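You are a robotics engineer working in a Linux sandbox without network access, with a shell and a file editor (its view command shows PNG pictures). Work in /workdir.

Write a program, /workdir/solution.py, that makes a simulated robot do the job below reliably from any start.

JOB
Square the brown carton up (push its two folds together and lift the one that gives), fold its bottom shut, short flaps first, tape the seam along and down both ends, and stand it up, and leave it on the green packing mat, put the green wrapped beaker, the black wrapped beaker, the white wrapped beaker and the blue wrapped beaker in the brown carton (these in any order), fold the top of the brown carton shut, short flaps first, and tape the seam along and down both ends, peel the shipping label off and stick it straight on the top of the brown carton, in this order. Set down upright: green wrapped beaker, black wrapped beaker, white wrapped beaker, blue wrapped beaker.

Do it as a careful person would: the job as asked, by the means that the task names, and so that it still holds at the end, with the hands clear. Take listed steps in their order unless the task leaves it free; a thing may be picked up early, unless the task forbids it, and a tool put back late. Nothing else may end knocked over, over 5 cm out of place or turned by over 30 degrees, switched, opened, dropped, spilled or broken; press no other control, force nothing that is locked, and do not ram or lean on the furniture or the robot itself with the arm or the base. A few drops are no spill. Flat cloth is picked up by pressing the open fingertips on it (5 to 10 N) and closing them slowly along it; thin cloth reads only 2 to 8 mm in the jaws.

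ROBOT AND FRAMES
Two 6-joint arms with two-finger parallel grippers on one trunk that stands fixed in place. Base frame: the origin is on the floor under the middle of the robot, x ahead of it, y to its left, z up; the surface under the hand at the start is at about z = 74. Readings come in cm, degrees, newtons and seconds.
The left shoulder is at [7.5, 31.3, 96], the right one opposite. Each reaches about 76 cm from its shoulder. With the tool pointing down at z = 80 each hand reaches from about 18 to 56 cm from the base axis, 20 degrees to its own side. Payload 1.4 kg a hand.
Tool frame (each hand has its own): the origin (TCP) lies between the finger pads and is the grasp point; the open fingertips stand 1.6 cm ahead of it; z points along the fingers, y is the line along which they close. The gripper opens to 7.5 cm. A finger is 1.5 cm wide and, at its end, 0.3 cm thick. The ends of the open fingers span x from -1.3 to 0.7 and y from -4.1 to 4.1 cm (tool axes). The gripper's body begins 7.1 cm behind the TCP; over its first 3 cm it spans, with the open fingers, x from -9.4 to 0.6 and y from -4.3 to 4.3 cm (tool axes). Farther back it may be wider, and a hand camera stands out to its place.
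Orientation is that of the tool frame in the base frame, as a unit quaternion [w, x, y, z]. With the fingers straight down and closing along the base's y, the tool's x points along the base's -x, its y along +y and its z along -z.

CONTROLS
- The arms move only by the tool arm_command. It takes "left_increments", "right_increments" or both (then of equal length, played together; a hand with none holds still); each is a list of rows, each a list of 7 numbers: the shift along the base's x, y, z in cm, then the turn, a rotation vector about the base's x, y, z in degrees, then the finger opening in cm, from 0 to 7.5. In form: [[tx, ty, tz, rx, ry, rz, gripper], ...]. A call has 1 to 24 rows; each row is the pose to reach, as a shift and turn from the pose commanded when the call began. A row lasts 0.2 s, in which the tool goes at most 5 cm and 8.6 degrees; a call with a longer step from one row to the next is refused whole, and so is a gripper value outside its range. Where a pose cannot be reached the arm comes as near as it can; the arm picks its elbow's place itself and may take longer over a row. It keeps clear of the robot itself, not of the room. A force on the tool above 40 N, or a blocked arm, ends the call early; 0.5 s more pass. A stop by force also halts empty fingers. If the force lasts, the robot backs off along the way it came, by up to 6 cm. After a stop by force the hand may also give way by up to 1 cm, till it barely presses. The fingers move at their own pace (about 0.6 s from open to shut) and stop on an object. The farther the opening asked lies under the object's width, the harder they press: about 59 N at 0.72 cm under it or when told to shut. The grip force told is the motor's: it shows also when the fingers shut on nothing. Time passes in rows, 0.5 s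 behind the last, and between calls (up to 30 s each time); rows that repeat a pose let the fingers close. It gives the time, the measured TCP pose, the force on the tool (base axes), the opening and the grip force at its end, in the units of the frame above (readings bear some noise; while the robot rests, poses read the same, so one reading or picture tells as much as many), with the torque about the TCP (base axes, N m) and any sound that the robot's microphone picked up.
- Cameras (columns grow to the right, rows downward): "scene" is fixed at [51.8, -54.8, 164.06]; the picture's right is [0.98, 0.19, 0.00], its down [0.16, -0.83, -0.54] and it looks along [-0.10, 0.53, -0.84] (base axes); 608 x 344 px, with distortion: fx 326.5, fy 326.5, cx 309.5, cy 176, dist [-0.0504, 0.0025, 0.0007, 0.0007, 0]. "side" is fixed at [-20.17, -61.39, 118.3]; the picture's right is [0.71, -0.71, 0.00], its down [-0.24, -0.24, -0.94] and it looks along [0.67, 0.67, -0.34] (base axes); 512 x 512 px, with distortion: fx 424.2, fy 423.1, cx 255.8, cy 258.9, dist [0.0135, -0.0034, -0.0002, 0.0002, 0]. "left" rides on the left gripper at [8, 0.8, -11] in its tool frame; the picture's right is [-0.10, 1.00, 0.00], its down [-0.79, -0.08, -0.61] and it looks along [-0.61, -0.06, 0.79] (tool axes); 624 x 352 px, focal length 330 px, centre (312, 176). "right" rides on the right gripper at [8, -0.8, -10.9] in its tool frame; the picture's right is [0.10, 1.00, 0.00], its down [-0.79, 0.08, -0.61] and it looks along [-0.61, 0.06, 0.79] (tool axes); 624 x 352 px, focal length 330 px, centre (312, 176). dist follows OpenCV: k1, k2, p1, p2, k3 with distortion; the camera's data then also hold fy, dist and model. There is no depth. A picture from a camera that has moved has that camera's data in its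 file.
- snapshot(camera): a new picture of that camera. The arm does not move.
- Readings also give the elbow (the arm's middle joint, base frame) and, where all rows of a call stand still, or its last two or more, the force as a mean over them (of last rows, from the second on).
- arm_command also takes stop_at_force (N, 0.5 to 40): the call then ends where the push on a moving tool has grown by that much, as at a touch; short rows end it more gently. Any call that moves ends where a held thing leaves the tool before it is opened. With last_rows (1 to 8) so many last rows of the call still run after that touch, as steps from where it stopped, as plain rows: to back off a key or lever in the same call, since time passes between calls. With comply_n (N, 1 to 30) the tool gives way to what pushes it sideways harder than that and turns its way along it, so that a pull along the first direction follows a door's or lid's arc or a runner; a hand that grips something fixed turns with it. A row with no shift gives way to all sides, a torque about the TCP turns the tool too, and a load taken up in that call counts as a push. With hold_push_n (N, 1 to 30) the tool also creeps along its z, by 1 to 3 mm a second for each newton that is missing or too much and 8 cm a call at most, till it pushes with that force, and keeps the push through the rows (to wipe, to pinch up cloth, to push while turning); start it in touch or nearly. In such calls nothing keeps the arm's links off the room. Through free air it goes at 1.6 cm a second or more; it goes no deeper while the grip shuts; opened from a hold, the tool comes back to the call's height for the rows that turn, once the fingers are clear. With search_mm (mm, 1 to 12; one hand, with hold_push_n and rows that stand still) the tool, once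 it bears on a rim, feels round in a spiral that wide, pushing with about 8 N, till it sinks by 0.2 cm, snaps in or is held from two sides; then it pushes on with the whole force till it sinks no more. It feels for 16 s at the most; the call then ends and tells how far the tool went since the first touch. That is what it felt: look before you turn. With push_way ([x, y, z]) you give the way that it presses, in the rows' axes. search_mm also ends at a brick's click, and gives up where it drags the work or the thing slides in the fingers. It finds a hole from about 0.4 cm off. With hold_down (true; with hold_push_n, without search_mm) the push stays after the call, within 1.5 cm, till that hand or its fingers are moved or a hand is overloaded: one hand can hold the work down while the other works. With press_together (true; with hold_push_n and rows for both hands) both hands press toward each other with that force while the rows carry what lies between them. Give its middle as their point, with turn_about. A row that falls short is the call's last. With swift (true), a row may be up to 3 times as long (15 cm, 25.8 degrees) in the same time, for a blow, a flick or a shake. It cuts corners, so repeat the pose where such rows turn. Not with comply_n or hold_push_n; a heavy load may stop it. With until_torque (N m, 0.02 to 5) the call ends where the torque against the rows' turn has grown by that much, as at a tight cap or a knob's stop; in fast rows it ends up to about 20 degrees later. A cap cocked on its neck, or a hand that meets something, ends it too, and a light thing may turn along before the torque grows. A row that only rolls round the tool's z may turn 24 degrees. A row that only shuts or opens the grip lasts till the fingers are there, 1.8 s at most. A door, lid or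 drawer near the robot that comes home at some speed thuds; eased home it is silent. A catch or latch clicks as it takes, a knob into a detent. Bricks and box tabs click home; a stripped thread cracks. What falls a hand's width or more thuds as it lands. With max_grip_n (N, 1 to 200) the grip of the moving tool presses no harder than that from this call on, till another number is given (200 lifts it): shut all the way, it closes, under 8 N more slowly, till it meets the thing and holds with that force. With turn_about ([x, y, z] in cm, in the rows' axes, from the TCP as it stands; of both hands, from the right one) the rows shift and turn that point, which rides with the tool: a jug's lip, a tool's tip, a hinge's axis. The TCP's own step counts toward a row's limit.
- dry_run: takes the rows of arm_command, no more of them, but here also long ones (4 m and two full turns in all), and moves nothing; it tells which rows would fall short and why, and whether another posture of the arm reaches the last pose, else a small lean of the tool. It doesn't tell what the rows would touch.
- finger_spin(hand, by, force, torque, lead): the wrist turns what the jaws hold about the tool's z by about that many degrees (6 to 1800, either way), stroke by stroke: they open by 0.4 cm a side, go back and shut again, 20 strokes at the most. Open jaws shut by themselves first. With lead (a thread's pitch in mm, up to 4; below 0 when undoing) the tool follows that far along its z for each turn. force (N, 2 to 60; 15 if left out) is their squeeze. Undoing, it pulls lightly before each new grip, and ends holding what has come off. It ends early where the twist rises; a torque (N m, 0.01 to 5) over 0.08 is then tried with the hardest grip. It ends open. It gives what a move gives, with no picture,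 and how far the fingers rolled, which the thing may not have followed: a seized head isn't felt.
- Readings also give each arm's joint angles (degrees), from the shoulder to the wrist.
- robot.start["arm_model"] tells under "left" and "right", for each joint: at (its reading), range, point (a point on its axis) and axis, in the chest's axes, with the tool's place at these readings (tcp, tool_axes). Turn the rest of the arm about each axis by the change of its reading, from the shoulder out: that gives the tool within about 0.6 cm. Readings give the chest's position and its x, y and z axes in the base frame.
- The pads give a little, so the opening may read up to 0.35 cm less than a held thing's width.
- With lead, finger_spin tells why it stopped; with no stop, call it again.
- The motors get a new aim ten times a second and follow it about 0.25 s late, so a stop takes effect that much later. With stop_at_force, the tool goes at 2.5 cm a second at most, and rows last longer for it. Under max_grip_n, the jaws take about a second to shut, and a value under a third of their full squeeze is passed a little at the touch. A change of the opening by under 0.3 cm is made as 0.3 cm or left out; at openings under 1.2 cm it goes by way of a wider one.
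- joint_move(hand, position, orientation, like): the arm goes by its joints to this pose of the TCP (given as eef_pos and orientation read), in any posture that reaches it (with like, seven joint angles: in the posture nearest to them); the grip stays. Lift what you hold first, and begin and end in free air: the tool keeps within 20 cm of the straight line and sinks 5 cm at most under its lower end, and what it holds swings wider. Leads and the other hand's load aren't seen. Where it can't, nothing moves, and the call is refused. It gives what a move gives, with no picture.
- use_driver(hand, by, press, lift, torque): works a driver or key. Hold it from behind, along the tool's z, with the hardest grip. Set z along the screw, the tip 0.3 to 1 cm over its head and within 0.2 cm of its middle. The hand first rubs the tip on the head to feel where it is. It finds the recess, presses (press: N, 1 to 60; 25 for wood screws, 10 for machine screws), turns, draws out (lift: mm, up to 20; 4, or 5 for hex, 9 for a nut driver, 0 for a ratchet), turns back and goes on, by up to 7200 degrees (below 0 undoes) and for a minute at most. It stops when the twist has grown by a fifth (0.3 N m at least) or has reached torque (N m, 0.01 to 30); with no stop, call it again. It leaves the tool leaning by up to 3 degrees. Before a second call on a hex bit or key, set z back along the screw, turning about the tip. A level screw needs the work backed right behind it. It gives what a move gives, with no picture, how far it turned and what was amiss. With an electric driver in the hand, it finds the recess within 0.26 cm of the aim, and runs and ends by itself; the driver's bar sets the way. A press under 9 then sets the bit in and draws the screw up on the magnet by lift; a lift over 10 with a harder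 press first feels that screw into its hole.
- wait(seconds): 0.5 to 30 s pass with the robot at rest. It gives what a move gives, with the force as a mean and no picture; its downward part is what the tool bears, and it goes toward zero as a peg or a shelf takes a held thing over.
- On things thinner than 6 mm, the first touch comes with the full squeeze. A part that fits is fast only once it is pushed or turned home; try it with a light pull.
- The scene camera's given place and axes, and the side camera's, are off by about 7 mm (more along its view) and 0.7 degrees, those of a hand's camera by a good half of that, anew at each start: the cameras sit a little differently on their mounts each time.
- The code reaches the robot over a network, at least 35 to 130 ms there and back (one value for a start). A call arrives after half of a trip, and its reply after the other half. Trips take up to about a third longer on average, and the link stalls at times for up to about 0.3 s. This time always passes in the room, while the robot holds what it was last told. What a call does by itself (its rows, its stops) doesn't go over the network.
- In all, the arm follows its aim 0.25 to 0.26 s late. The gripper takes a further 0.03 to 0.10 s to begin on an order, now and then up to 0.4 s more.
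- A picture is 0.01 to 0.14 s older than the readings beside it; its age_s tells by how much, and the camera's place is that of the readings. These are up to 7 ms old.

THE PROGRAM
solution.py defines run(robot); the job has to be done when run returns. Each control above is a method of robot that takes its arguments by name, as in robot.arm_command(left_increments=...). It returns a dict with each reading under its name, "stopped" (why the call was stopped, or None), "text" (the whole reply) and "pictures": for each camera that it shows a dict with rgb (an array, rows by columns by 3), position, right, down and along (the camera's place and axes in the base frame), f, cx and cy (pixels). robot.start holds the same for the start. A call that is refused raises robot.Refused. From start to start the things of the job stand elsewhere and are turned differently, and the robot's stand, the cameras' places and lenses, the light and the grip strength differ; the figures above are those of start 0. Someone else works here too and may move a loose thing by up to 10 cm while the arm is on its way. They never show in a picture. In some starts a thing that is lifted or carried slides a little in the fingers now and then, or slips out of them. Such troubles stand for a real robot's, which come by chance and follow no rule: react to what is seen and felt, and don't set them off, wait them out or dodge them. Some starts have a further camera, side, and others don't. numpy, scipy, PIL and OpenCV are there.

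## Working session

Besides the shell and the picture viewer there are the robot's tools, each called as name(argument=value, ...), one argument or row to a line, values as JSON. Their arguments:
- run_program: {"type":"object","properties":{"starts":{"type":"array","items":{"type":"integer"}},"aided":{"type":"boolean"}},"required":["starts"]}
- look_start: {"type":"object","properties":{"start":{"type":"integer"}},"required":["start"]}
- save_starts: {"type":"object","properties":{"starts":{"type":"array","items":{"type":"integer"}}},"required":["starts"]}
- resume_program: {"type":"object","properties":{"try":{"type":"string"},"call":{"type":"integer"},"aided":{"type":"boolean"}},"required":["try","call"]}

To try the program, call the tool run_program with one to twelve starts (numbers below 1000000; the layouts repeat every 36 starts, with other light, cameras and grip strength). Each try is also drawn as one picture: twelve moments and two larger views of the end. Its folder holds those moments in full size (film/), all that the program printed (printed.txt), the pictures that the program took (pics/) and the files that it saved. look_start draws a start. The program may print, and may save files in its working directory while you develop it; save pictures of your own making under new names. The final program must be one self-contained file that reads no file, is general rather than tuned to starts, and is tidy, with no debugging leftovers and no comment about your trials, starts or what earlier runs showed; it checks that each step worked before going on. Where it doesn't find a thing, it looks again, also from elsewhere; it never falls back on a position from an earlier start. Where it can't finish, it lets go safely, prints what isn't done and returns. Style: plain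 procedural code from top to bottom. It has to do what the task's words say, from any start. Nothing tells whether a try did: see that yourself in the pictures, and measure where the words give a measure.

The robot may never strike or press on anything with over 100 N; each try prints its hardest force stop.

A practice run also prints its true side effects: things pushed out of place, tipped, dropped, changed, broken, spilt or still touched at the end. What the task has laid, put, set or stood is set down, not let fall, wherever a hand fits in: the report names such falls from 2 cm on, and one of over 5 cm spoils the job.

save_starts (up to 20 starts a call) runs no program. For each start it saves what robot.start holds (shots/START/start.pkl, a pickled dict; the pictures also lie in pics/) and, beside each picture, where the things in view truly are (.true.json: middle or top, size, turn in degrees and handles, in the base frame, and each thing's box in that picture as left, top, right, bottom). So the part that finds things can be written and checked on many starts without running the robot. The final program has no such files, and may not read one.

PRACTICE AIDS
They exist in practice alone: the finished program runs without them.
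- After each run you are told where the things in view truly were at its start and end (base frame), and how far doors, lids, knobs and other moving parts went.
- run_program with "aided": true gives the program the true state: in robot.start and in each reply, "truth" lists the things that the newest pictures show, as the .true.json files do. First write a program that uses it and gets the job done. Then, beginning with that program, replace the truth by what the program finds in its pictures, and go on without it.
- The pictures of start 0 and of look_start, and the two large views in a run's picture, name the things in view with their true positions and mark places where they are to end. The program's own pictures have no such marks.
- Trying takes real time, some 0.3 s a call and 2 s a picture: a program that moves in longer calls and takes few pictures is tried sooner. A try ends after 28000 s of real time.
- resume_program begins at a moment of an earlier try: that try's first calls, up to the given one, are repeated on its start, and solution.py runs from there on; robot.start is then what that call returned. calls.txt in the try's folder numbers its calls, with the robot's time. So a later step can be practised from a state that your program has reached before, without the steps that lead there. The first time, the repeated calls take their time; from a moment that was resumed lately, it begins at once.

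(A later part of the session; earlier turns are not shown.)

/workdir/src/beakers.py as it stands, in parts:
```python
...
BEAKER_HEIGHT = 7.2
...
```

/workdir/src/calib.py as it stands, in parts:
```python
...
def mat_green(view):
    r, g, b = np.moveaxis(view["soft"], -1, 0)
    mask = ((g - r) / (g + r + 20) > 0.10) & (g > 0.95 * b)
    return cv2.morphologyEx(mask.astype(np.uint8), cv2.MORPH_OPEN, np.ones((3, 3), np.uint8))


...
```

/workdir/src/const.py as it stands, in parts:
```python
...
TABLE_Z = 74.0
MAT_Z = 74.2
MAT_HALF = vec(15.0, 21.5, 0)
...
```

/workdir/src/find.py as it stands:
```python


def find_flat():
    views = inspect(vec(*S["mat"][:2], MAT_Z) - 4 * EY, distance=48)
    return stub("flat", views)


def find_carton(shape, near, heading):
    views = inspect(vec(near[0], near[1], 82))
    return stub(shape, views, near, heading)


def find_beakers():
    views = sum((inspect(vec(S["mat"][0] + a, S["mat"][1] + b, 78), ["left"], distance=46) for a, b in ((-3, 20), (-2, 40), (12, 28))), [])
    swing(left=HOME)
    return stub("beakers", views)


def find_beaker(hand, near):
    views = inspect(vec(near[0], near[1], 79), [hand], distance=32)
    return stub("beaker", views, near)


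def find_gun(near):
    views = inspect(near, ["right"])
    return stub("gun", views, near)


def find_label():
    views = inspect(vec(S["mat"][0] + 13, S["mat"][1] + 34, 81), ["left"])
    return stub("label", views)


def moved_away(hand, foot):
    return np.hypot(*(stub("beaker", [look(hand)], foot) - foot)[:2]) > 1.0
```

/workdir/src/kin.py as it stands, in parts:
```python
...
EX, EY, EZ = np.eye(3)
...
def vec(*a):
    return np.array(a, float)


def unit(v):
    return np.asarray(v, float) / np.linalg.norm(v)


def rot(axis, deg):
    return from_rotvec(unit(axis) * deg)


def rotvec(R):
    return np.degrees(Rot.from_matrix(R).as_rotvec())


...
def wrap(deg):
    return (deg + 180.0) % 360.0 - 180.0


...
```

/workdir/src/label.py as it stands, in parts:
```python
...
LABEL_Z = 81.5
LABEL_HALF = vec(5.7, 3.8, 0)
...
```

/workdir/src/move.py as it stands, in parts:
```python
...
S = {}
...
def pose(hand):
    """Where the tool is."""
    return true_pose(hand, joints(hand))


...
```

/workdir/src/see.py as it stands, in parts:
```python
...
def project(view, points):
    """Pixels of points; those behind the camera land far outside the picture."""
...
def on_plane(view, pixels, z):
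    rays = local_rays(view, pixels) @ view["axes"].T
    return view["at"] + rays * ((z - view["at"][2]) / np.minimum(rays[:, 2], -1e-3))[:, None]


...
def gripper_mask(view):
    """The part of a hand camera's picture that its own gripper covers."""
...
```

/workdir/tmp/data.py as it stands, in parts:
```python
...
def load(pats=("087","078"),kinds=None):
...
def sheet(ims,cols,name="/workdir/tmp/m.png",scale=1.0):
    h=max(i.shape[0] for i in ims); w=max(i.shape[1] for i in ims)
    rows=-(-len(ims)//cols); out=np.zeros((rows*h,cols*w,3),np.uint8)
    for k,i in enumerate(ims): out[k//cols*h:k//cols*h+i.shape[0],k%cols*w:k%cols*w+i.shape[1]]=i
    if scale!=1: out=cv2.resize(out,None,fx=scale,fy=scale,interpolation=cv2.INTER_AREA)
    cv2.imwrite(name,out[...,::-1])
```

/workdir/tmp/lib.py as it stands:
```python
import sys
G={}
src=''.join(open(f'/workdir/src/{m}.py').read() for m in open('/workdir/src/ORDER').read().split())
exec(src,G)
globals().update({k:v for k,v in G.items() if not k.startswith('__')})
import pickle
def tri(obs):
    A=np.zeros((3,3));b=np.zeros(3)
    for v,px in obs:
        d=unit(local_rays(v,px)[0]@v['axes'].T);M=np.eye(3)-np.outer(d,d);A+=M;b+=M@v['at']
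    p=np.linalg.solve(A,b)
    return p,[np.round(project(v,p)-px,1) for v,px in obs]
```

View /workdir/tmp/m.png

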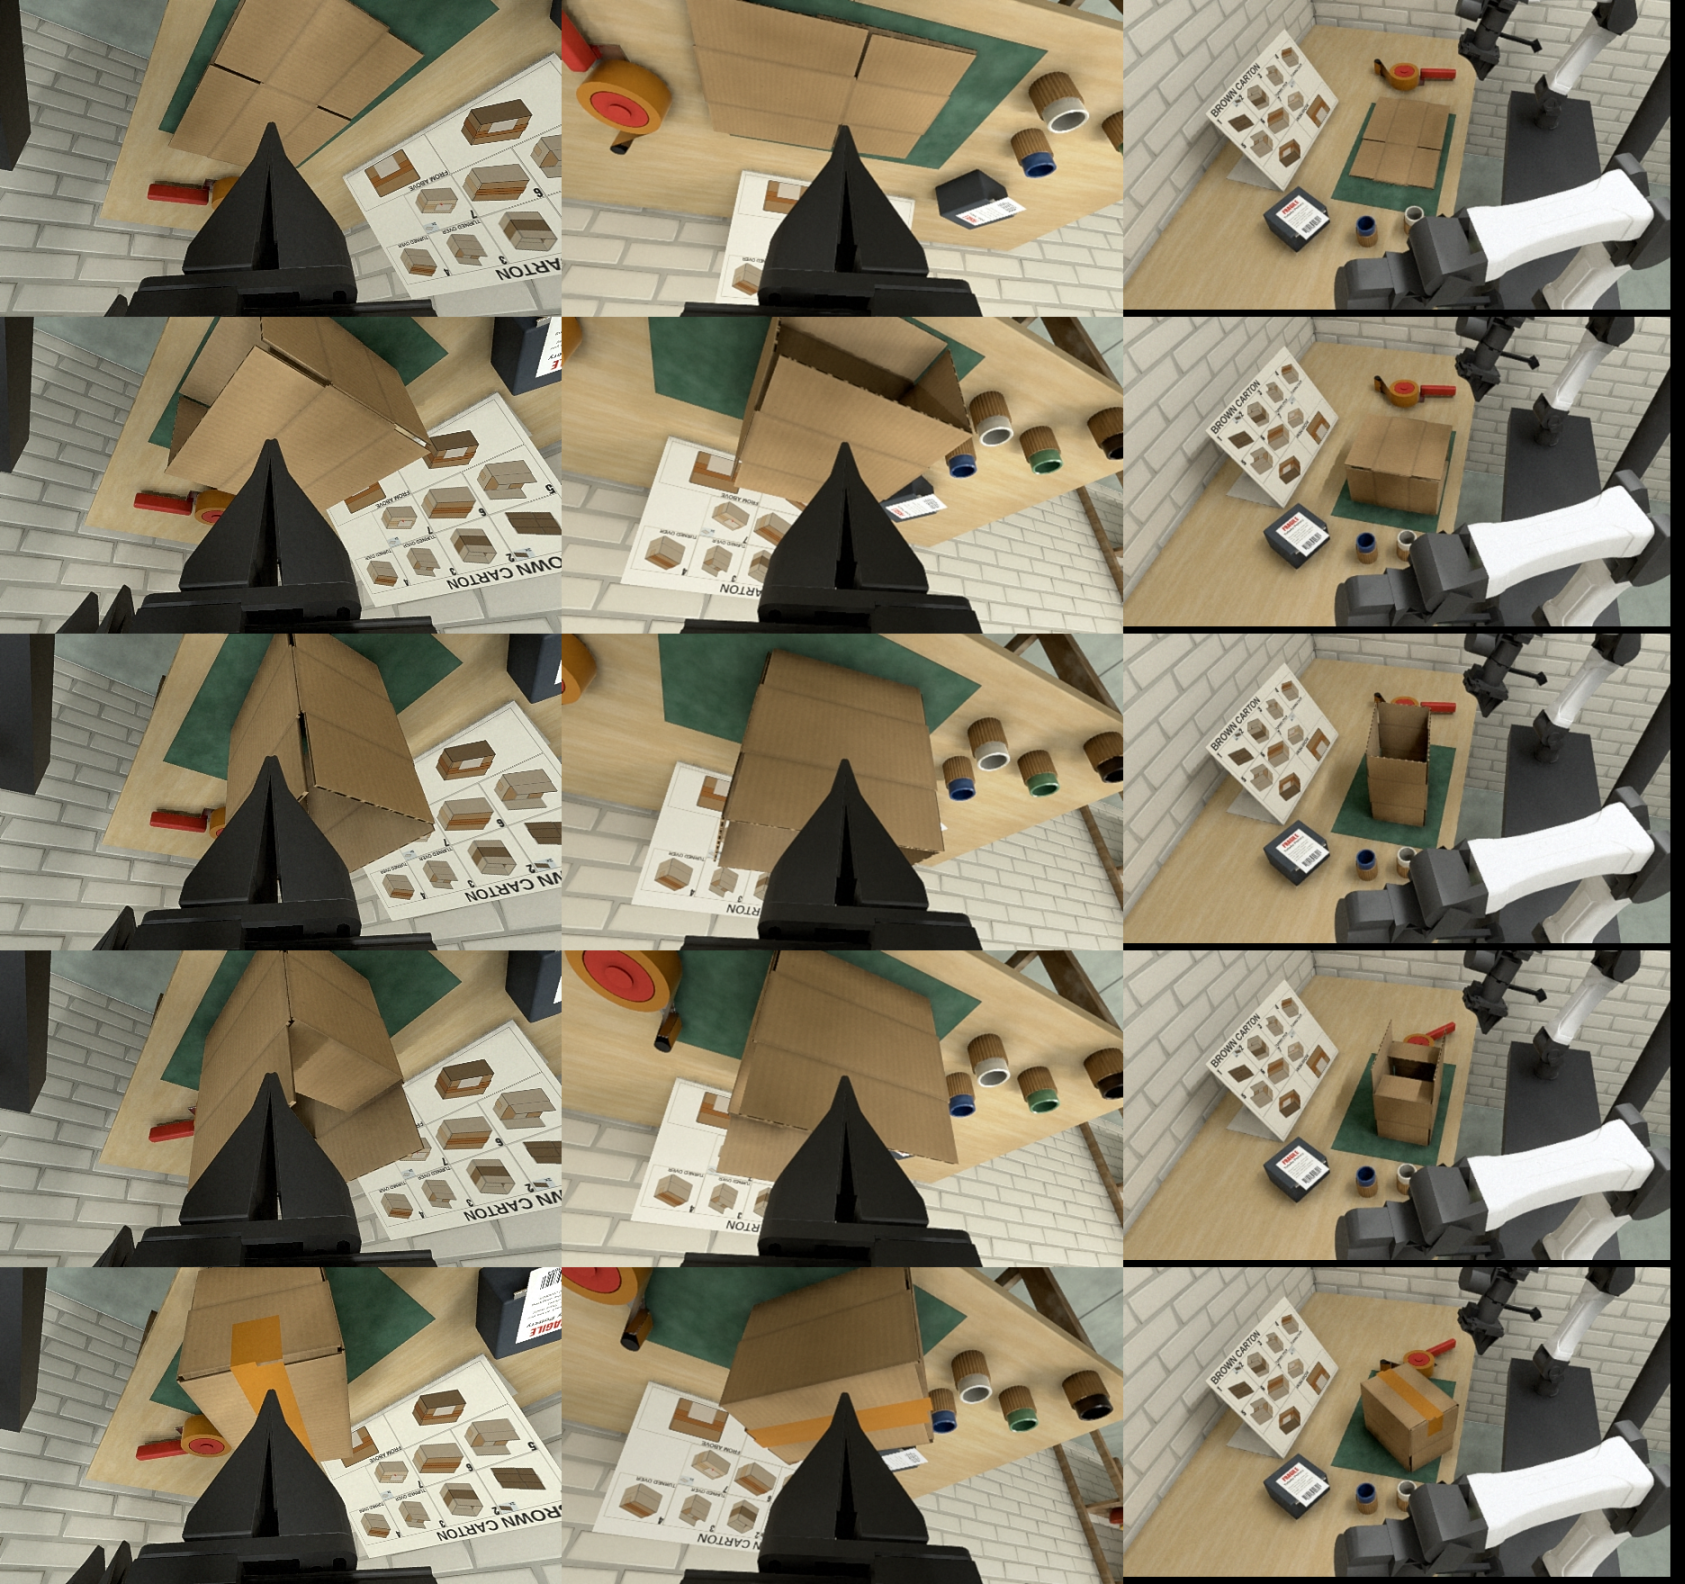

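View /workdir/tmp/m2.png

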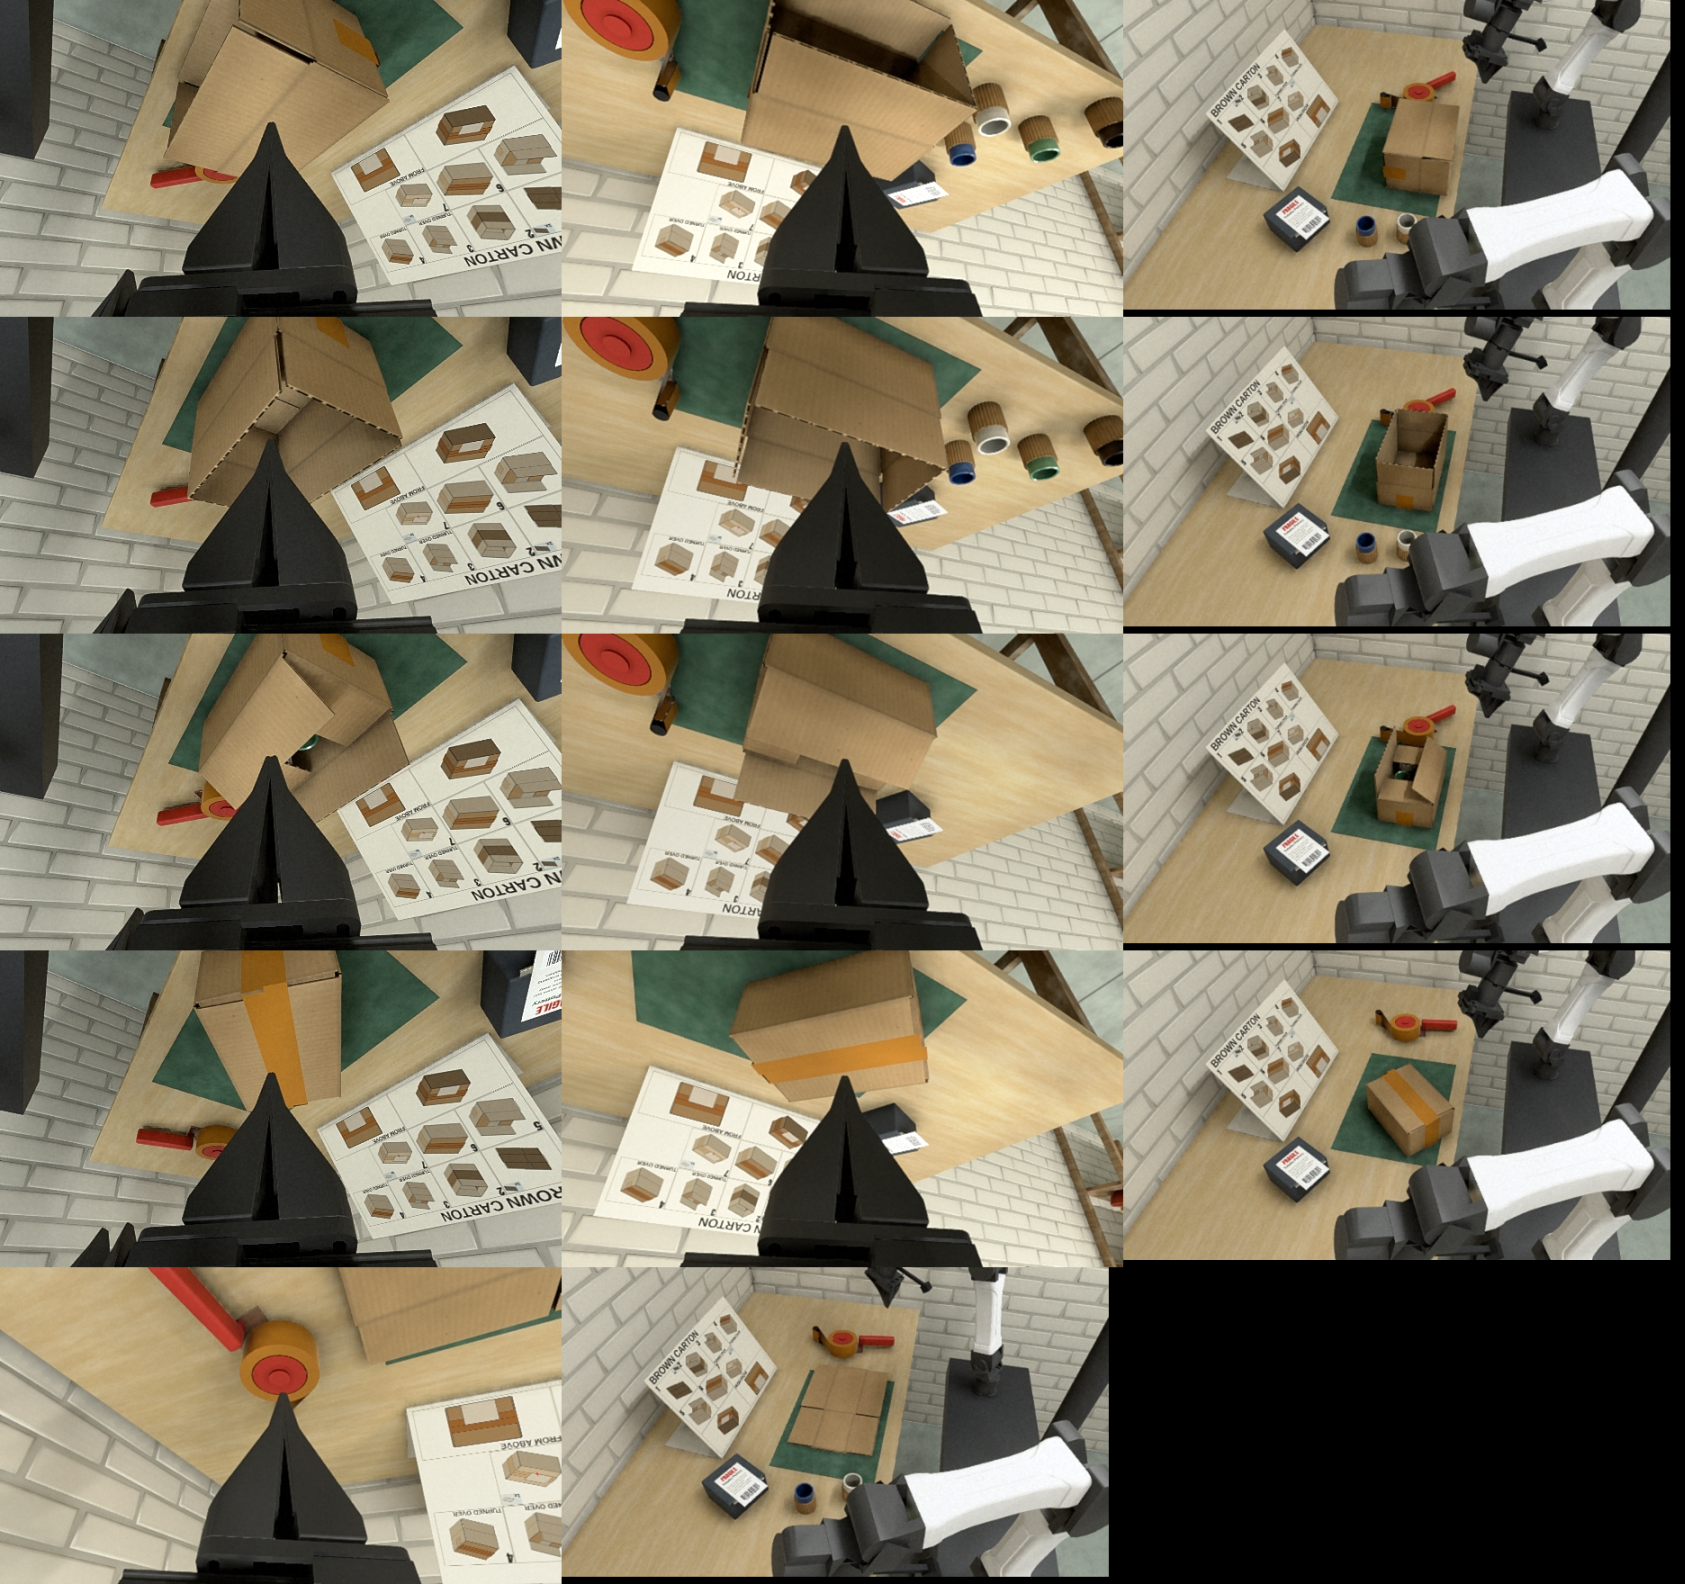

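```bash
cd /workdir && python3 - <<'E'
exec(open('/workdir/tmp/data.py').read())
D=list(load(("087_start33",)))
x=D[3]
for n,t in x["truth"].items():
    if n in("brown carton","back wall","left wall","right wall","back top flap","left top flap","left bottom flap","front top flap","blue wrapped beaker","shipping label","red tape gun") or "feed" in n: print(n,{k:v for k,v in t.items() if k not in("box","name")})
x=D[9]
for n,t in x["truth"].items():
    if n in("back wall","left wall","back top flap","left top flap"): print(n,{k:v for k,v in t.items() if k not in("box","name")})
ims=[D[0]["views"][0]["rgb"]]+[v["rgb"] for v in D[1]["views"]]+[D[k]["views"][0]["rgb"] for k in (20,21,22,23,10)]
sheet(ims,3,scale=0.9)
E
```

```text
brown carton {'centre': [47.4, -18.2, 74.4], 'size': [22.0, 10.1, 0.4], 'yaw': -89.0, 'tilt': 0, 'foot_top_z': [74.2, 74.5]}
blue wrapped beaker {'centre': [48.6, 11.6, 77.6], 'size': [5.3, 5.3, 7.2], 'yaw': -164.0, 'tilt': 0, 'foot_top_z': [74.0, 81.2]}
shipping label {'centre': [64.6, 13.3, 81.5], 'size': [7.6, 11.4, 0.0], 'yaw': -116.0, 'tilt': 0, 'foot_top_z': [81.4, 81.6]}
left bottom flap {'centre': [38.9, -14.8, 75.0], 'handles': [[36.0, -17.3, 75.1]], 'moves': 'turns', 'axis': [0.01, -1.0, 0.03], 'pivot': [42.7, -14.8, 75.0], 'now': 0.0, 'shut_open': [90.0, 0.0]}
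left wall {'centre': [47.4, -14.7, 75.0], 'moves': 'turns', 'axis': [-1.0, -0.01, 0.0], 'pivot': [47.5, -22.2, 75.1], 'now': 2.0, 'shut_open': [90.0, 0.0]}
right wall {'centre': [47.6, -36.8, 74.6], 'moves': 'turns', 'axis': [-1.0, -0.01, 0.0], 'pivot': [47.6, -29.2, 74.5], 'now': 2.0, 'shut_open': [90.0, 0.0]}
back wall {'centre': [47.6, -33.2, 75.3], 'moves': 'turns', 'axis': [-1.0, -0.01, 0.0], 'pivot': [47.7, -44.2, 75.1], 'now': 178.0, 'shut_open': [90.0, 0.0]}
left top flap {'centre': [55.9, -14.6, 75.0], 'handles': [[58.9, -14.6, 75.0]], 'moves': 'turns', 'axis': [-0.01, 1.0, -0.03], 'pivot': [52.1, -14.7, 75.0], 'now': 0.0, 'shut_open': [90.0, 0.0]}
back top flap {'centre': [56.5, -33.1, 75.3], 'handles': [[59.5, -33.1, 75.3]], 'moves': 'turns', 'axis': [-0.01, 1.0, 0.0], 'pivot': [52.7, -33.2, 75.3], 'now': 0.0, 'shut_open': [90.0, 0.0]}
left wall {'centre': [44.5, -5.5, 86.8], 'moves': 'turns', 'axis': [0.0, 0.0, 1.0], 'pivot': [52.0, -5.5, 86.8], 'now': 82.8, 'shut_open': [90.0, 0.0]}
left top flap {'centre': [44.5, -5.5, 78.4], 'handles': [[44.5, -5.5, 75.4]], 'moves': 'turns', 'axis': [-1.0, -0.03, 0.0], 'pivot': [44.5, -5.5, 82.2], 'now': 0.0, 'shut_open': [90.0, 0.0]}
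back wall {'centre': [53.9, -16.3, 86.8], 'moves': 'turns', 'axis': [0.0, 0.0, 1.0], 'pivot': [55.4, -27.2, 86.8], 'now': 97.2, 'shut_open': [90.0, 0.0]}
```

View /workdir/tmp/m.png

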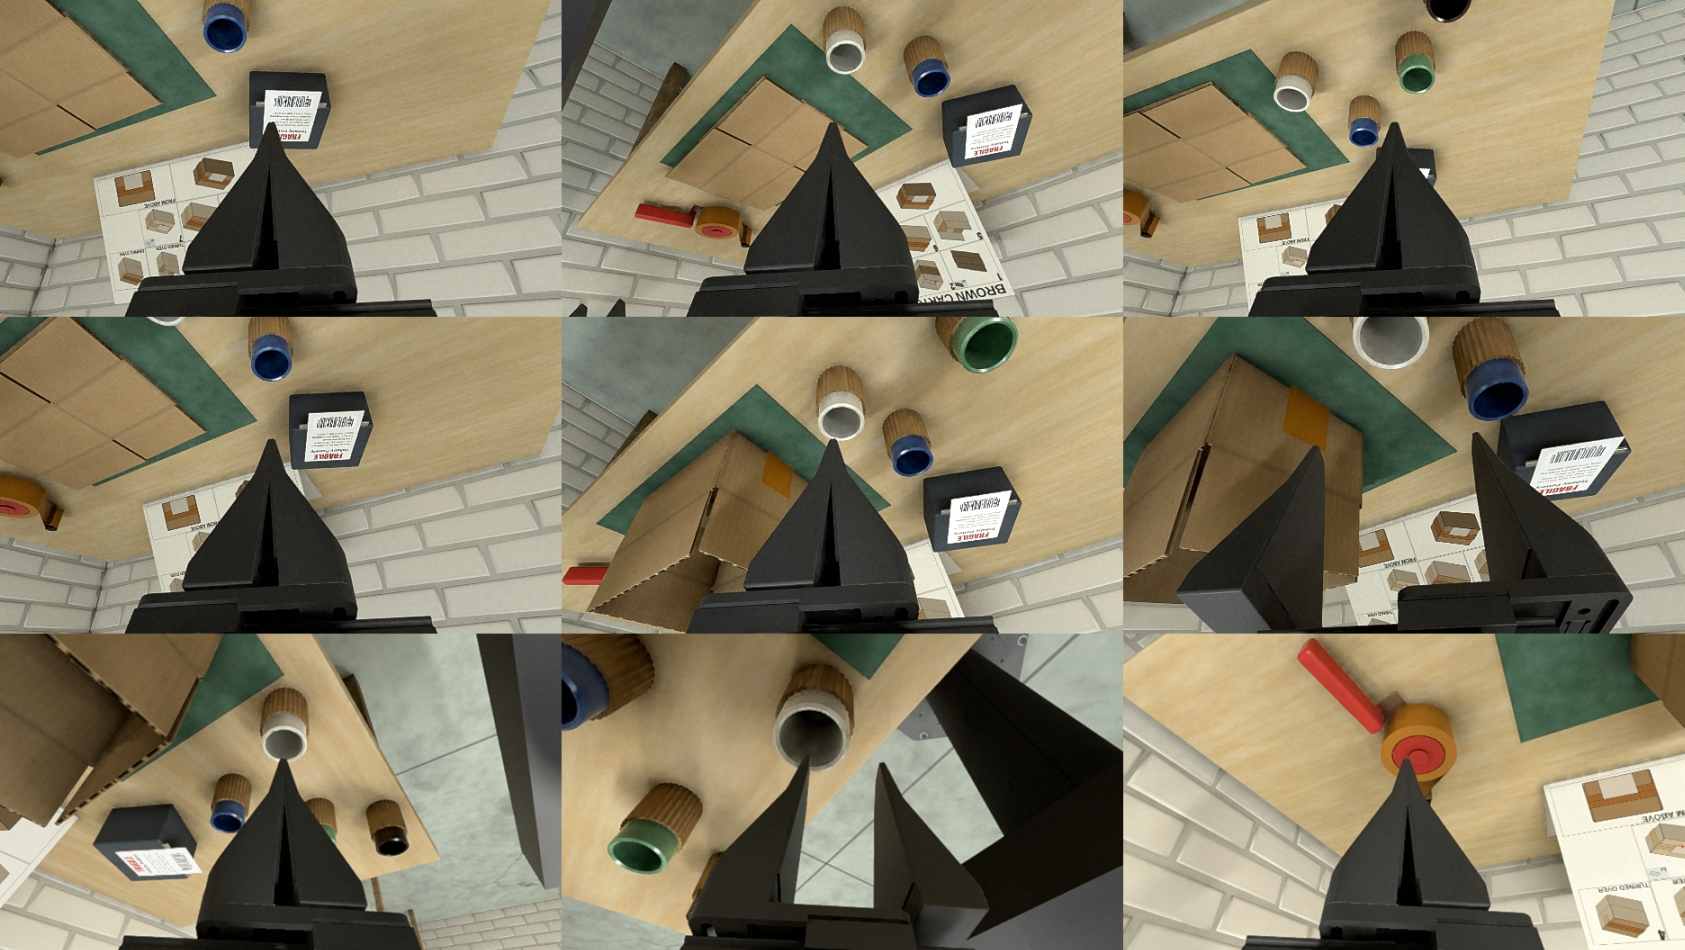

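```bash
cd /workdir && cp src/find.py exp/find_stub.py && cat > src/match.py <<'E'


# ---------------------------------------------------------------- fitting models of the things to pictures

def edge_maps(view):
    """For eight directions, how plainly an edge runs that way at each pixel."""
    log = np.log(view["soft"] + 25)
    dx, dy = cv2.Sobel(log, -1, 1, 0, scale=0.125), cv2.Sobel(log, -1, 0, 1, scale=0.125)
    xx, xy, yy = (cv2.GaussianBlur((a * b).sum(2), (0, 0), 0.7) for a, b in ((dx, dx), (dx, dy), (dy, dy)))
    level = cv2.dilate(np.sqrt(xx + yy), np.ones((5, 5), np.uint8)) + 0.02
    maps = []
    for a in np.arange(8) * np.pi / 8:
        along = np.abs(xx * np.cos(a) ** 2 + xy * np.sin(2 * a) + yy * np.sin(a) ** 2)
        maps.append(np.maximum(np.sqrt(np.abs(xx + yy - along)) - 1.4 * np.sqrt(along), 0) / level)
    return np.array(maps, np.float32)


def colour_map(view, colour):
    """From -1 to 1, how much each pixel speaks for a thing of this colour."""
    r, g, b = np.moveaxis(view["soft"] + 6, -1, 0)
    brown = (r > 1.08 * g) & (g > 1.15 * b) & (r < 1.9 * g)
    if colour == "card":
        pixels = np.mgrid[:r.shape[1]:4, :r.shape[0]:4].T
        ground = (on_plane(view, pixels + 1.5, MAT_Z) - vec(*S["mat"][:2], 0)).reshape(*pixels.shape[:2], 3)
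        on_mat = cv2.resize((np.abs(ground[..., :2]) < MAT_HALF[:2]).all(2).astype(np.float32), r.shape[::-1])
        return on_mat * brown - mat_green(view)
    masks = {"red": r > 2 * g, "orange": (r > 1.25 * g) & (g > 2.1 * b), "brown": brown, "plain": ~brown,
             "white": (r < 1.3 * b) & (g < 1.3 * b) & (g > 0.7 * np.percentile(g, 80)), "dark": (r < 1.15 * b) & (g < 0.55 * np.percentile(g, 80))}
    return 2 * masks[colour].astype(np.float32) - 1


def evidence(view, kind, slack):
    """The edge maps or a colour map, blank where the gripper is and on a border. Edges are widened by so many pixels, and count less among clutter."""
    if (kind, slack) not in view:
        seen = 1 - gripper_mask(view)
        if kind == "edges":
            if "edges" not in view:
                view["edges"] = edge_maps(view) * seen
            wide = [cv2.GaussianBlur(cv2.dilate(m, np.ones((2 * slack + 1,) * 2, np.uint8)), (0, 0), 0.5 + slack / 2) for m in view["edges"]]
            maps = np.array([m - 0.8 * cv2.blur(m, (8 * slack + 21,) * 2) for m in wide])
        else:
            maps = colour_map(view, kind)[None]
        view[kind, slack] = np.pad(np.rint(100 * maps * seen).astype(np.int8), ((0, 0), (1, 1), (1, 1)))
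    return view[kind, slack]


def look_up(maps, layers, pixels):
    cols, rows = (np.clip(pixels[..., k] + 1.5, 0, maps.shape[2 - k] - 1).astype(int) for k in (0, 1))
    return maps[layers, rows, cols] / 100


def line(a, b, spacing=1.2):
    """Points along an edge, each with the edge's direction."""
    count = max(2, round(np.linalg.norm(np.subtract(b, a)) / spacing))
    return np.array([np.append(p, unit(np.subtract(b, a))) for p in np.linspace(a, b, 2 * count + 1)[1::2]])


def outline(*corners, spacing=1.2):
    return np.vstack([line(a, b, spacing) for a, b in zip(corners, corners[1:] + corners[:1])])


def ring(centre, radius, count=24):
    return np.array([np.append(centre + radius * rot(EZ, a) @ EX, rot(EZ, a) @ EY) for a in np.arange(count) * 360 / count])


def patch(corner, a, b, spacing=3.0):
    """Points spread over a parallelogram."""
    s, t = (np.linspace(0, 1, 2 * max(1, round(np.linalg.norm(side) / spacing)) + 1)[1::2] for side in (a, b))
    return (corner + s[:, None, None] * np.asarray(a) + t[None, :, None] * np.asarray(b)).reshape(-1, 3)


def in_sight(points, eye, panels):
    """Which points no panel, given as a corner and two sides, hides from an eye."""
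    clear = np.ones(len(points), bool)
    for corner, a, b in panels:
        into = np.linalg.inv(np.column_stack([a, b, unit(np.cross(a, b))]))
        p, e = (points - corner) @ into.T, into @ (eye - corner)
        cut = p[:, :2] + (e[:2] - p[:, :2]) * (p[:, 2] / (p[:, 2] - e[2] + 1e-9))[:, None]
        clear &= ~((p[:, 2] * e[2] < 0) & (np.abs(p[:, 2]) > 0.25) & (np.abs(cut - 0.5) < 0.51).all(1))
    return clear


def fitness(views, model, places, heading, slack):
    """How well a model fits the pictures at each of these places, give or take so many cm: one row for its edges and one for its colours."""
    R, middle = rot(EZ, heading), places.mean(0)
    total, count = np.zeros((2, len(places))), np.zeros((2, 1)) + 1e-6
    for view in views:
        eye = (view["at"] - middle) @ R
        for kind, points in model["parts"].items():
            points = points[in_sight(points[:, :3], eye, model["panels"])]
            at = places[:, None] + points[:, :3] @ R.T
            pixels = project(view, at)
            if kind == "edges":
                way = project(view, at + 0.3 * points[:, 3:] @ R.T) - pixels
                layers = np.rint(np.arctan2(way[..., 1], way[..., 0]) * 8 / np.pi).astype(int) % 8
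                total[0] += look_up(evidence(view, kind, int(slack * view["f"][0] / max(25, np.linalg.norm(eye)))), layers, pixels).sum(1)
            else:
                total[1] += look_up(evidence(view, kind, 0), 0, pixels).sum(1)
            count[int(kind != "edges")] += len(points)
    return total / count


def best_poses(views, model, near, heading, reach, swivel, step, turn, count=1):
    """The best few unlike poses on a grid round a place and a heading, each with its score."""
    steps = np.arange(-round(reach / step), round(reach / step) + 1) * step
    places = near + np.array([(x, y, 0) for x in steps for y in steps])
    headings = heading + np.arange(-round(swivel / turn), round(swivel / turn) + 1) * turn
    scores = np.array([vec(1, model["tint"]) @ fitness(views, model, places, h, 0.55 * step) for h in headings])
    found = []
    for _ in range(count):
        i, k = np.unravel_index(scores.argmax(), scores.shape)
        found.append((scores[i, k], places[k], headings[i]))
        scores[np.ix_(np.abs(wrap(headings - headings[i])) < 3.5 * turn, np.linalg.norm(places - places[k], axis=1) < 2.5 * step)] = -9
    return found


def refine(views, model, place, heading, steps=(0.6, 0.25, 0.1)):
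    for step in steps:
        score, place, heading = best_poses(views, model, place, heading, 2 * step, 8 * step * model["turns"], step, 4 * step)[0]
    return score, place, heading


def locate(views, model, near, heading, reach, swivel):
    """The score, place and heading with which a model fits best, within so many cm and degrees of where it is expected."""
    rough = best_poses(views, model, near, heading, reach, swivel, 1.3, 6, 4)
    _, place, heading = max((refine(views, model, *pose[1:], (0.6, 0.25)) for pose in rough), key=lambda pose: pose[0])
    return refine(views, model, place, heading, (0.25, 0.1))


def flat_model():
    z = 0.9
    slots = [line((s * 5, y, z), (s * 12.2, y, z), 0.9) for s in (-1, 1) for y in (3.25, 3.7)]
    rim = outline((-12.6, -18.7, z), (12.6, -18.7, z), (12.6, 18.6, z), (-12.6, 18.6, z))
    return {"parts": {"edges": np.vstack([rim] + slots), "card": patch(vec(-12.6, -18.7, z), 25.2 * EX, 37.3 * EY, 2.5)}, "panels": [], "tint": 0.4, "turns": 1}


def carton_model(tilt, bottom, top, skew=0.0):
    """The open carton resting on the mat, tilted forward about its length from upright.

    bottom and top give the angles of the left, right, near and far flap, as they lie when it stands upright."""
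    across = rot(EZ, skew) @ EX
    sides = [(EY, across, 11.25, 7.6, 4.7), (-EY, across, 11.25, 7.6, 4.7), (-across, EY, 7.75, 11.1, 5.1), (across, EY, 7.75, 11.1, 5.1)]
    panels, edges, flaps = [], [], []
    for k, (out, along, far, half, high) in enumerate(sides):
        panels.append((far * out - half * along - high * EZ, 2 * half * along, 2 * high * EZ))
        edges += [line(far * out + s * 11.25 * EY - high * EZ, far * out + s * 11.25 * EY + high * EZ) for s in (-1, 1) if k > 1]
        for end, angle in ((-1, bottom[k]), (1, top[k])):
            a = np.radians(angle)
            hinge, span, flap = far * out - (half - 0.2) * along + end * (high + 0.15 * np.sin(a)) * EZ, (2 * half - 0.4) * along, 7.5 * (end * EZ * np.cos(a) - out * np.sin(a))
            panels.append((hinge, span, flap))
            free = [line(hinge, hinge + flap), line(hinge + span, hinge + span + flap), line(hinge + flap, hinge + span + flap)]
            edges += free[:2 if angle == 90 else 3] + [line(hinge, hinge + span)] * (angle > 30)
            flaps.append(np.vstack(free))
    R = rot(EY, tilt)
    lift = -min((np.array([c, c + a, c + b, c + a + b]) @ R[2]).min() for c, a, b in panels) * EZ

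    def placed(points):
        return np.column_stack([points[:, :3] @ R.T + lift, points[:, 3:] @ R.T])

    panels = [(R @ c + lift, R @ a, R @ b) for c, a, b in panels]
    return {"parts": {"edges": placed(np.vstack(edges)), "card": np.vstack([patch(*p, 4.0) for p in panels])},
            "flaps": [placed(f) for f in flaps], "panels": panels, "tint": 0.4, "turns": 1}


def gun_model():
    hub, top = vec(3.7, 1.0, 2.8), vec(0, 0, 1.5)
    handle = outline(*[vec(x, y, 0) + top for x, y in ((-15, -2.7), (-2.2, -2.7), (-2.2, -0.6), (-15, -0.6))], spacing=0.7)
    red = np.vstack([patch(vec(-15, -2.7, 0) + top, 12.8 * EX, 2.1 * EY, 0.8), ring(hub, 3, 16)[:, :3], ring(hub, 1.5, 8)[:, :3]])
    return {"parts": {"edges": np.vstack([handle, ring(hub, 3.7, 28), ring(hub, 5.4, 28)]), "red": red, "orange": ring(hub, 4.6, 16)[:, :3]}, "panels": [], "tint": 0.4, "turns": 1}


def label_model(on_feeder=True):
    parts = {"edges": outline(*[LABEL_HALF * vec(x, y, 0) for x, y in ((-1, -1), (1, -1), (1, 1), (-1, 1))], spacing=0.6),
             "white": patch(-LABEL_HALF, 11.4 * EX, 7.6 * EY, 1.0)}
    if on_feeder:
        parts["dark"] = np.vstack([patch(vec(-2.5, y, -0.3), 10.5 * EX, 1.2 * EY, 0.8) for y in (-5.5, 4.3)] + [patch(vec(6.2, -4, -0.3), 1.8 * EX, 8 * EY, 0.8)])
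    return {"parts": parts, "panels": [], "tint": 0.6, "turns": 1}


def beaker_model():
    rim = BEAKER_HEIGHT * EZ
    return {"parts": {"edges": np.vstack([ring(rim, 2.3), ring(rim, 1.85)]), "plain": ring(rim, 1.5, 8)[:, :3]}, "panels": [], "tint": 0.2, "turns": 0}
E
sed -i 's/calib find/calib match find/' src/ORDER
cat > tmp/t1.py <<'E'
exec(open('/workdir/tmp/data.py').read())
import time
UP,SHUT=(0,0,0,0),(90,)*4
SH={"lying":(90,UP,UP),"bottom open":(180,UP,UP),"bottom half":(180,(88,88,0,0),UP),"bottom shut":(180,SHUT,UP),"on its side":(270,SHUT,UP),"top open":(0,SHUT,UP),"top half":(0,SHUT,(88,70,50,0)),"shut":(0,SHUT,SHUT)}
def draw(v,model,place,h):
    im=cv2.resize(v["rgb"],None,fx=1.5,fy=1.5,interpolation=cv2.INTER_CUBIC); R=rot(EZ,h); p=model["parts"]["edges"][:,:3]
    p=p[in_sight(p,(v["at"]-place)@R,model["panels"])]
    for x,y in project(v,place+p@R.T): cv2.circle(im,(int(np.clip(1.5*x+0.75,-9,2000)),int(np.clip(1.5*y+0.75,-9,2000))),1,(0,255,255),-1)
    return im
def wall(x):
    T=x["truth"]; return T["right wall"]["now"] if "right wall" in T else T["left wall"]["now"] if "left wall" in T else 180-T["back wall"]["now"]
if __name__=="__main__":
  out={}
  for x in load(sys.argv[1].split(","),sys.argv[2].split(",") if len(sys.argv)>2 else ["flat","gun","label"]+list(SH)):
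    k=x["kind"]; S["mat"]=x["mat"]; t=time.time(); m=x["mat"]
    if k=="flat": r=locate(x["views"],flat_model(),vec(m[0],m[1]-3,MAT_Z),0,15,180); tr=x["true"]
    elif k=="gun": r=locate(x["views"],gun_model(),x["near"],30,14,90); tr=(x["true"][0],rotvec(x["true"][1])[2])
    elif k=="label": r=locate(x["views"],label_model(),vec(m[0]+13,m[1]+34,LABEL_Z),0,16,60); tr=x["true"]
    else: r=locate(x["views"],carton_model(*SH[k]),vec(*x["near"][:2],MAT_Z),x["heading"],11,30); tr=x["true"]
    e=np.append((r[1]-tr[0]-x["off"])[:2],wrap(r[2]-tr[1]-m[2]))
    out.setdefault(k,[]).append(np.append(e,[r[0],time.time()-t]))
    if np.hypot(*e[:2])>0.7 or abs(e[2])>2.5: print(x["tag"],k,e,"%.2f"%r[0],wall(x) if k in SH else "")
  for k,a in out.items(): a=np.array(a); print(k,len(a),"med",np.median(a,0),"mad",1.5*np.median(np.abs(a-np.median(a,0)),0)[:3],"minscore %.2f"%a[:,3].min())
E
time python3 tmp/t1.py 087_start33,087_start1
```

```text
087s33#9 bottom open [ 0.37 -0.9   0.47] 0.33 82.8
label 4 med [-0.43  0.12 -0.55  0.7   0.21] mad [0.34 0.04 0.08] minscore 0.65
gun 10 med [-0.27 -0.08  0.04  0.43  0.56] mad [0.28 0.11 0.75] minscore 0.33
flat 5 med [ 0.03 -0.36  0.31  0.56  2.18] mad [0.07 0.33 0.04] minscore 0.53
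lying 2 med [ 0.12 -0.3   0.47  0.38  0.62] mad [0.17 0.03 0.94] minscore 0.35
bottom open 4 med [0.18 0.   0.05 0.39 0.65] mad [0.16 0.07 0.42] minscore 0.33
bottom half 4 med [ 0.06  0.08 -0.49  0.4   0.65] mad [0.13 0.19 0.5 ] minscore 0.39
bottom shut 4 med [ 0.14  0.02 -0.68  0.46  0.58] mad [0.03 0.13 0.7 ] minscore 0.45
on its side 2 med [ 0.05  0.11 -0.24  0.45  0.59] mad [0.17 0.25 0.31] minscore 0.44
top open 5 med [0.14 0.03 0.09 0.44 0.63] mad [0.03 0.17 0.23] minscore 0.42
top half 4 med [ 0.14 -0.03 -0.    0.43  0.62] mad [0.19 0.13 0.12] minscore 0.41
shut 6 med [ 0.13 -0.03 -0.3   0.54  0.55] mad [0.08 0.1  0.42] minscore 0.51
real	0m37.257s
user	0m37.164s
sys	0m0.294s
```

```bash
cd /workdir && time python3 tmp/t1.py 087_start2,087_start4,087_start6,078 2>&1 | tail -60
```

```text
087s2#14 bottom open [ 0.14  1.1  -0.31] 0.31 81.1
087s2#16 bottom half [ -3.3   -2.84 -22.85] 0.17 65.3
087s20#18 bottom shut [ 27.88 -13.42  41.35] -0.01 92.4
087s4#12 bottom open [14.94  1.2  -0.96] 0.11 84.4
087s6#42 gun [-4.96 -0.03 48.74] 0.67 
087s6#43 shut [  1.77 -60.7  -59.72] 0.00 88.1
078s1#2 gun [-1.05  0.2  -0.32] 0.51 
078s15#7 flat [ 0.08 -0.77  0.12] 0.53 
078s15#9 bottom open [ 0.12  0.97 -0.29] 0.24 82.6
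078s15#32 gun [-0.51 -0.04 -7.67] 0.59 
078s15#33 gun [-0.56  0.16 -6.87] 0.65 
078s15#34 shut [  3.11   0.66 -89.38] 0.20 88.4
078s4#6 flat [ 0.28 -0.93  1.38] 0.47 
078s4#7 flat [-0.01 -0.82  0.66] 0.46 
078s4#8 flat [ 0.25 -1.06  1.31] 0.45 
078s4#9 flat [ 0.09 -0.89  0.89] 0.47 
078s4#10 flat [ 0.52 -0.78  1.15] 0.47 
078s4#11 flat [ 0.55 -0.67  0.31] 0.47 
078s4#12 flat [ 0.46 -0.91  2.09] 0.46 
078s4#13 flat [ 0.49 -0.79  1.42] 0.48 
078s4#14 flat [ 0.35 -0.69  1.34] 0.47 
label 11 med [-0.1  -0.1  -0.26  1.02  0.22] mad [0.3  0.15 0.51] minscore 0.64
gun 22 med [-0.35  0.02  0.5   0.6   0.52] mad [0.2  0.2  0.75] minscore 0.30
flat 87 med [-0.03 -0.12  0.47  0.51  1.38] mad [0.14 0.18 0.52] minscore 0.43
lying 5 med [ 0.09 -0.03 -0.09  0.39  0.6 ] mad [0.05 0.13 0.2 ] minscore 0.30
bottom open 7 med [ 0.19 -0.1  -0.29  0.31  0.66] mad [0.1  0.3  0.32] minscore 0.11
bottom half 7 med [ 0.22  0.07 -0.28  0.39  0.63] mad [0.08 0.23 0.74] minscore 0.17
bottom shut 5 med [ 0.04 -0.01 -0.35  0.36  0.57] mad [0.26 0.2  0.76] minscore -0.01
on its side 2 med [0.13 0.07 0.06 0.42 0.48] mad [0.13 0.08 0.25] minscore 0.36
top open 6 med [0.21 0.07 0.54 0.36 0.5 ] mad [0.11 0.27 0.38] minscore 0.31
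top half 5 med [ 0.19 -0.07  1.46  0.39  0.59] mad [0.21 0.05 0.9 ] minscore 0.29
shut 2 med [  2.44 -30.02 -74.55   0.1    0.47] mad [ 1.01 46.01 22.24] minscore 0.00
real	2m56.770s
user	2m56.267s
sys	0m0.726s
```

```bash
cd /workdir && cat > tmp/t2.py <<'E'
exec(open('/workdir/tmp/t1.py').read().split('if __name__')[0])
ims=[]
for x in load(("087_start6","078_start15","078_start4","087_start33"),("gun","flat")):
    if x["tag"] in("087s6#42","078s15#32","087s33#2"):
        S["mat"]=x["mat"]; r=locate(x["views"],gun_model(),x["near"],30,14,90); print(x["tag"],r,x["truth"].get("red tape gun"))
        ims.append(draw(x["views"][0],gun_model(),*r[1:])[:400,130:800])
    if x["tag"]=="078s4#8":
        S["mat"]=m=x["mat"]; r=locate(x["views"],flat_model(),vec(m[0],m[1]-3,MAT_Z),0,6,30); print(x["off"],m)
        ims+=[draw(v,flat_model(),*r[1:])[:400,130:800] for v in x["views"]]
        ims+=[draw(v,flat_model(),x["true"][0]+x["off"],x["true"][1])[:400,130:800] for v in x["views"][:1]]
sheet(ims,3,scale=0.85)
E
python3 tmp/t2.py
cat > tmp/t3.py <<'E'
exec(open('/workdir/tmp/t1.py').read().split('if __name__')[0])
import time
E=[];M=beaker_model()
for x in load(("087","078"),("beakers","beaker")):
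    S["mat"]=m=x["mat"]; t=time.time()
    T=[vec(*b["centre"][:2],TABLE_Z)+x["off"] for n,b in x["truth"].items() if "beaker" in n and b["centre"][2]<77.8]
    if x["kind"]=="beakers":
        r=best_poses(x["views"],M,vec(m[0],m[1]+30,TABLE_Z),0,26,0,0.5,1,8)
        r=sorted([refine(x["views"],M,p,0,(0.25,0.1)) for s,p,h in r],key=lambda a:-a[0])
        print(x["tag"]," ".join("%.2f/%.1f"%(s,min(np.linalg.norm(p-b) for b in T)) for s,p,h in r),"%.1fs"%(time.time()-t))
    else:
        r=best_poses(x["views"],M,vec(*x["near"][:2],TABLE_Z),0,3,0,0.5,1,3)
        r=sorted([refine(x["views"],M,p,0,(0.25,0.1)) for s,p,h in r],key=lambda a:-a[0])
        E.append((x["views"][0]["name"]=="left",x["views"][0]["width"]>1,r[0][0],*(r[0][1]-x["true"]-x["off"])[:2]))
E=np.array(E)
for l in (1,0):
  for w in (0,1):
    a=E[(E[:,0]==l)&(E[:,1]==w)][:,2:]; print(l,w,len(a),"score",np.percentile(a[:,0],(0,10,50)),"med",np.median(a,0)[1:],"err",np.percentile(np.hypot(*a[:,1:].T),(50,90,100)))
E
python3 tmp/t3.py
```

```text
087s6#42 (np.float64(0.670830237568447), array([ 45.21, -42.16,  76.9 ]), np.float64(53.8)) None
078s15#32 (np.float64(0.5860389546900224), array([ 43.41, -43.16,  76.9 ]), np.float64(47.2)) {'name': 'red tape gun', 'centre': [44.7, -43.1, 77.0], 'size': [30.7, 12.5, 5.8], 'yaw': 55.0, 'tilt': 1, 'foot_top_z': [73.8, 80.2], 'handles': [[40.7, -51.7, 76.8]]}
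[ 0.76 -0.93  0.  ] [ 53.26 -20.93   0.03]
087s33#2 (np.float64(0.6888914619515996), array([ 49.89, -56.86,  76.9 ]), np.float64(9.8)) {'name': 'red tape gun', 'centre': [50.3, -56.7, 76.9], 'size': [30.7, 12.5, 5.8], 'yaw': 9.0, 'tilt': 0, 'foot_top_z': [74.0, 79.8], 'handles': [[41.4, -59.9, 76.9]]}
087s1#1 0.39/0.5 0.38/0.8 0.33/1.5 0.33/0.5 0.26/16.1 0.26/12.9 0.24/15.6 0.24/16.2 0.3s
087s1#19 0.41/1.2 0.40/0.7 0.37/0.8 0.28/16.3 0.25/8.6 0.25/13.6 0.24/16.3 0.24/15.0 0.3s
087s2#1 0.47/0.0 0.35/0.2 0.25/1.9 0.22/18.0 0.21/17.8 0.21/10.0 0.21/10.2 0.20/17.8 0.3s
087s20#1 0.54/0.6 0.33/0.5 0.29/0.9 0.29/1.6 0.26/20.1 0.26/7.6 0.25/5.1 0.24/10.3 0.3s
087s26#1 0.46/0.1 0.34/0.1 0.26/24.4 0.24/1.0 0.22/23.5 0.22/20.5 0.20/20.4 0.20/12.5 0.3s
087s33#1 0.48/0.1 0.41/0.2 0.28/2.1 0.26/9.1 0.25/11.1 0.25/6.7 0.24/7.5 0.24/5.6 0.3s
087s33#19 0.50/0.1 0.42/0.2 0.29/2.2 0.24/9.1 0.24/7.6 0.24/9.1 0.24/10.1 0.24/11.1 0.3s
087s4#1 0.46/0.1 0.35/0.1 0.34/0.0 0.30/18.6 0.29/16.6 0.26/13.0 0.25/11.1 0.24/10.3 0.3s
087s6#1 0.37/0.0 0.32/0.1 0.31/0.3 0.29/14.8 0.29/15.7 0.28/15.7 0.28/14.1 0.27/14.8 0.3s
087s6#20 0.38/0.1 0.37/0.1 0.34/0.1 0.31/12.7 0.30/14.1 0.30/13.4 0.28/14.2 0.26/13.1 0.3s
078s1#1 0.47/0.3 0.44/0.2 0.32/1.0 0.31/0.5 0.26/13.1 0.25/16.4 0.25/7.2 0.23/15.4 0.3s
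078s15#1 0.41/0.3 0.34/0.4 0.30/11.1 0.28/10.9 0.26/11.7 0.25/11.2 0.25/15.6 0.24/18.6 0.3s
078s15#20 0.40/0.4 0.35/0.4 0.28/11.0 0.28/11.2 0.28/10.7 0.27/11.2 0.25/10.9 0.24/18.6 0.3s
078s2#1 0.47/0.1 0.34/0.1 0.26/2.2 0.22/17.9 0.21/17.9 0.21/9.9 0.21/0.4 0.20/10.1 0.3s
078s20#1 0.54/0.5 0.34/0.6 0.31/0.7 0.31/1.6 0.27/20.2 0.25/5.6 0.24/10.2 0.23/10.1 0.3s
078s4#1 0.45/0.1 0.38/0.1 0.36/0.3 0.32/18.6 0.28/16.9 0.27/13.0 0.27/11.3 0.25/16.5 0.3s
078s6#1 0.38/0.0 0.33/0.1 0.30/14.3 0.30/0.2 0.29/15.5 0.28/16.0 0.28/16.3 0.27/15.2 0.3s
1 0 15 score [0.37 0.38 0.51] med [ 0.08 -0.02] err [0.22 0.33 0.53]
1 1 37 score [0.24 0.36 0.47] med [ 0.08 -0.02] err [0.26 0.39 0.54]
0 0 16 score [0.26 0.33 0.46] med [0.07 0.06] err [ 0.18  2.37 15.3 ]
0 1 12 score [0.23 0.31 0.37] med [0.16 0.06] err [0.24 0.58 4.1 ]
```

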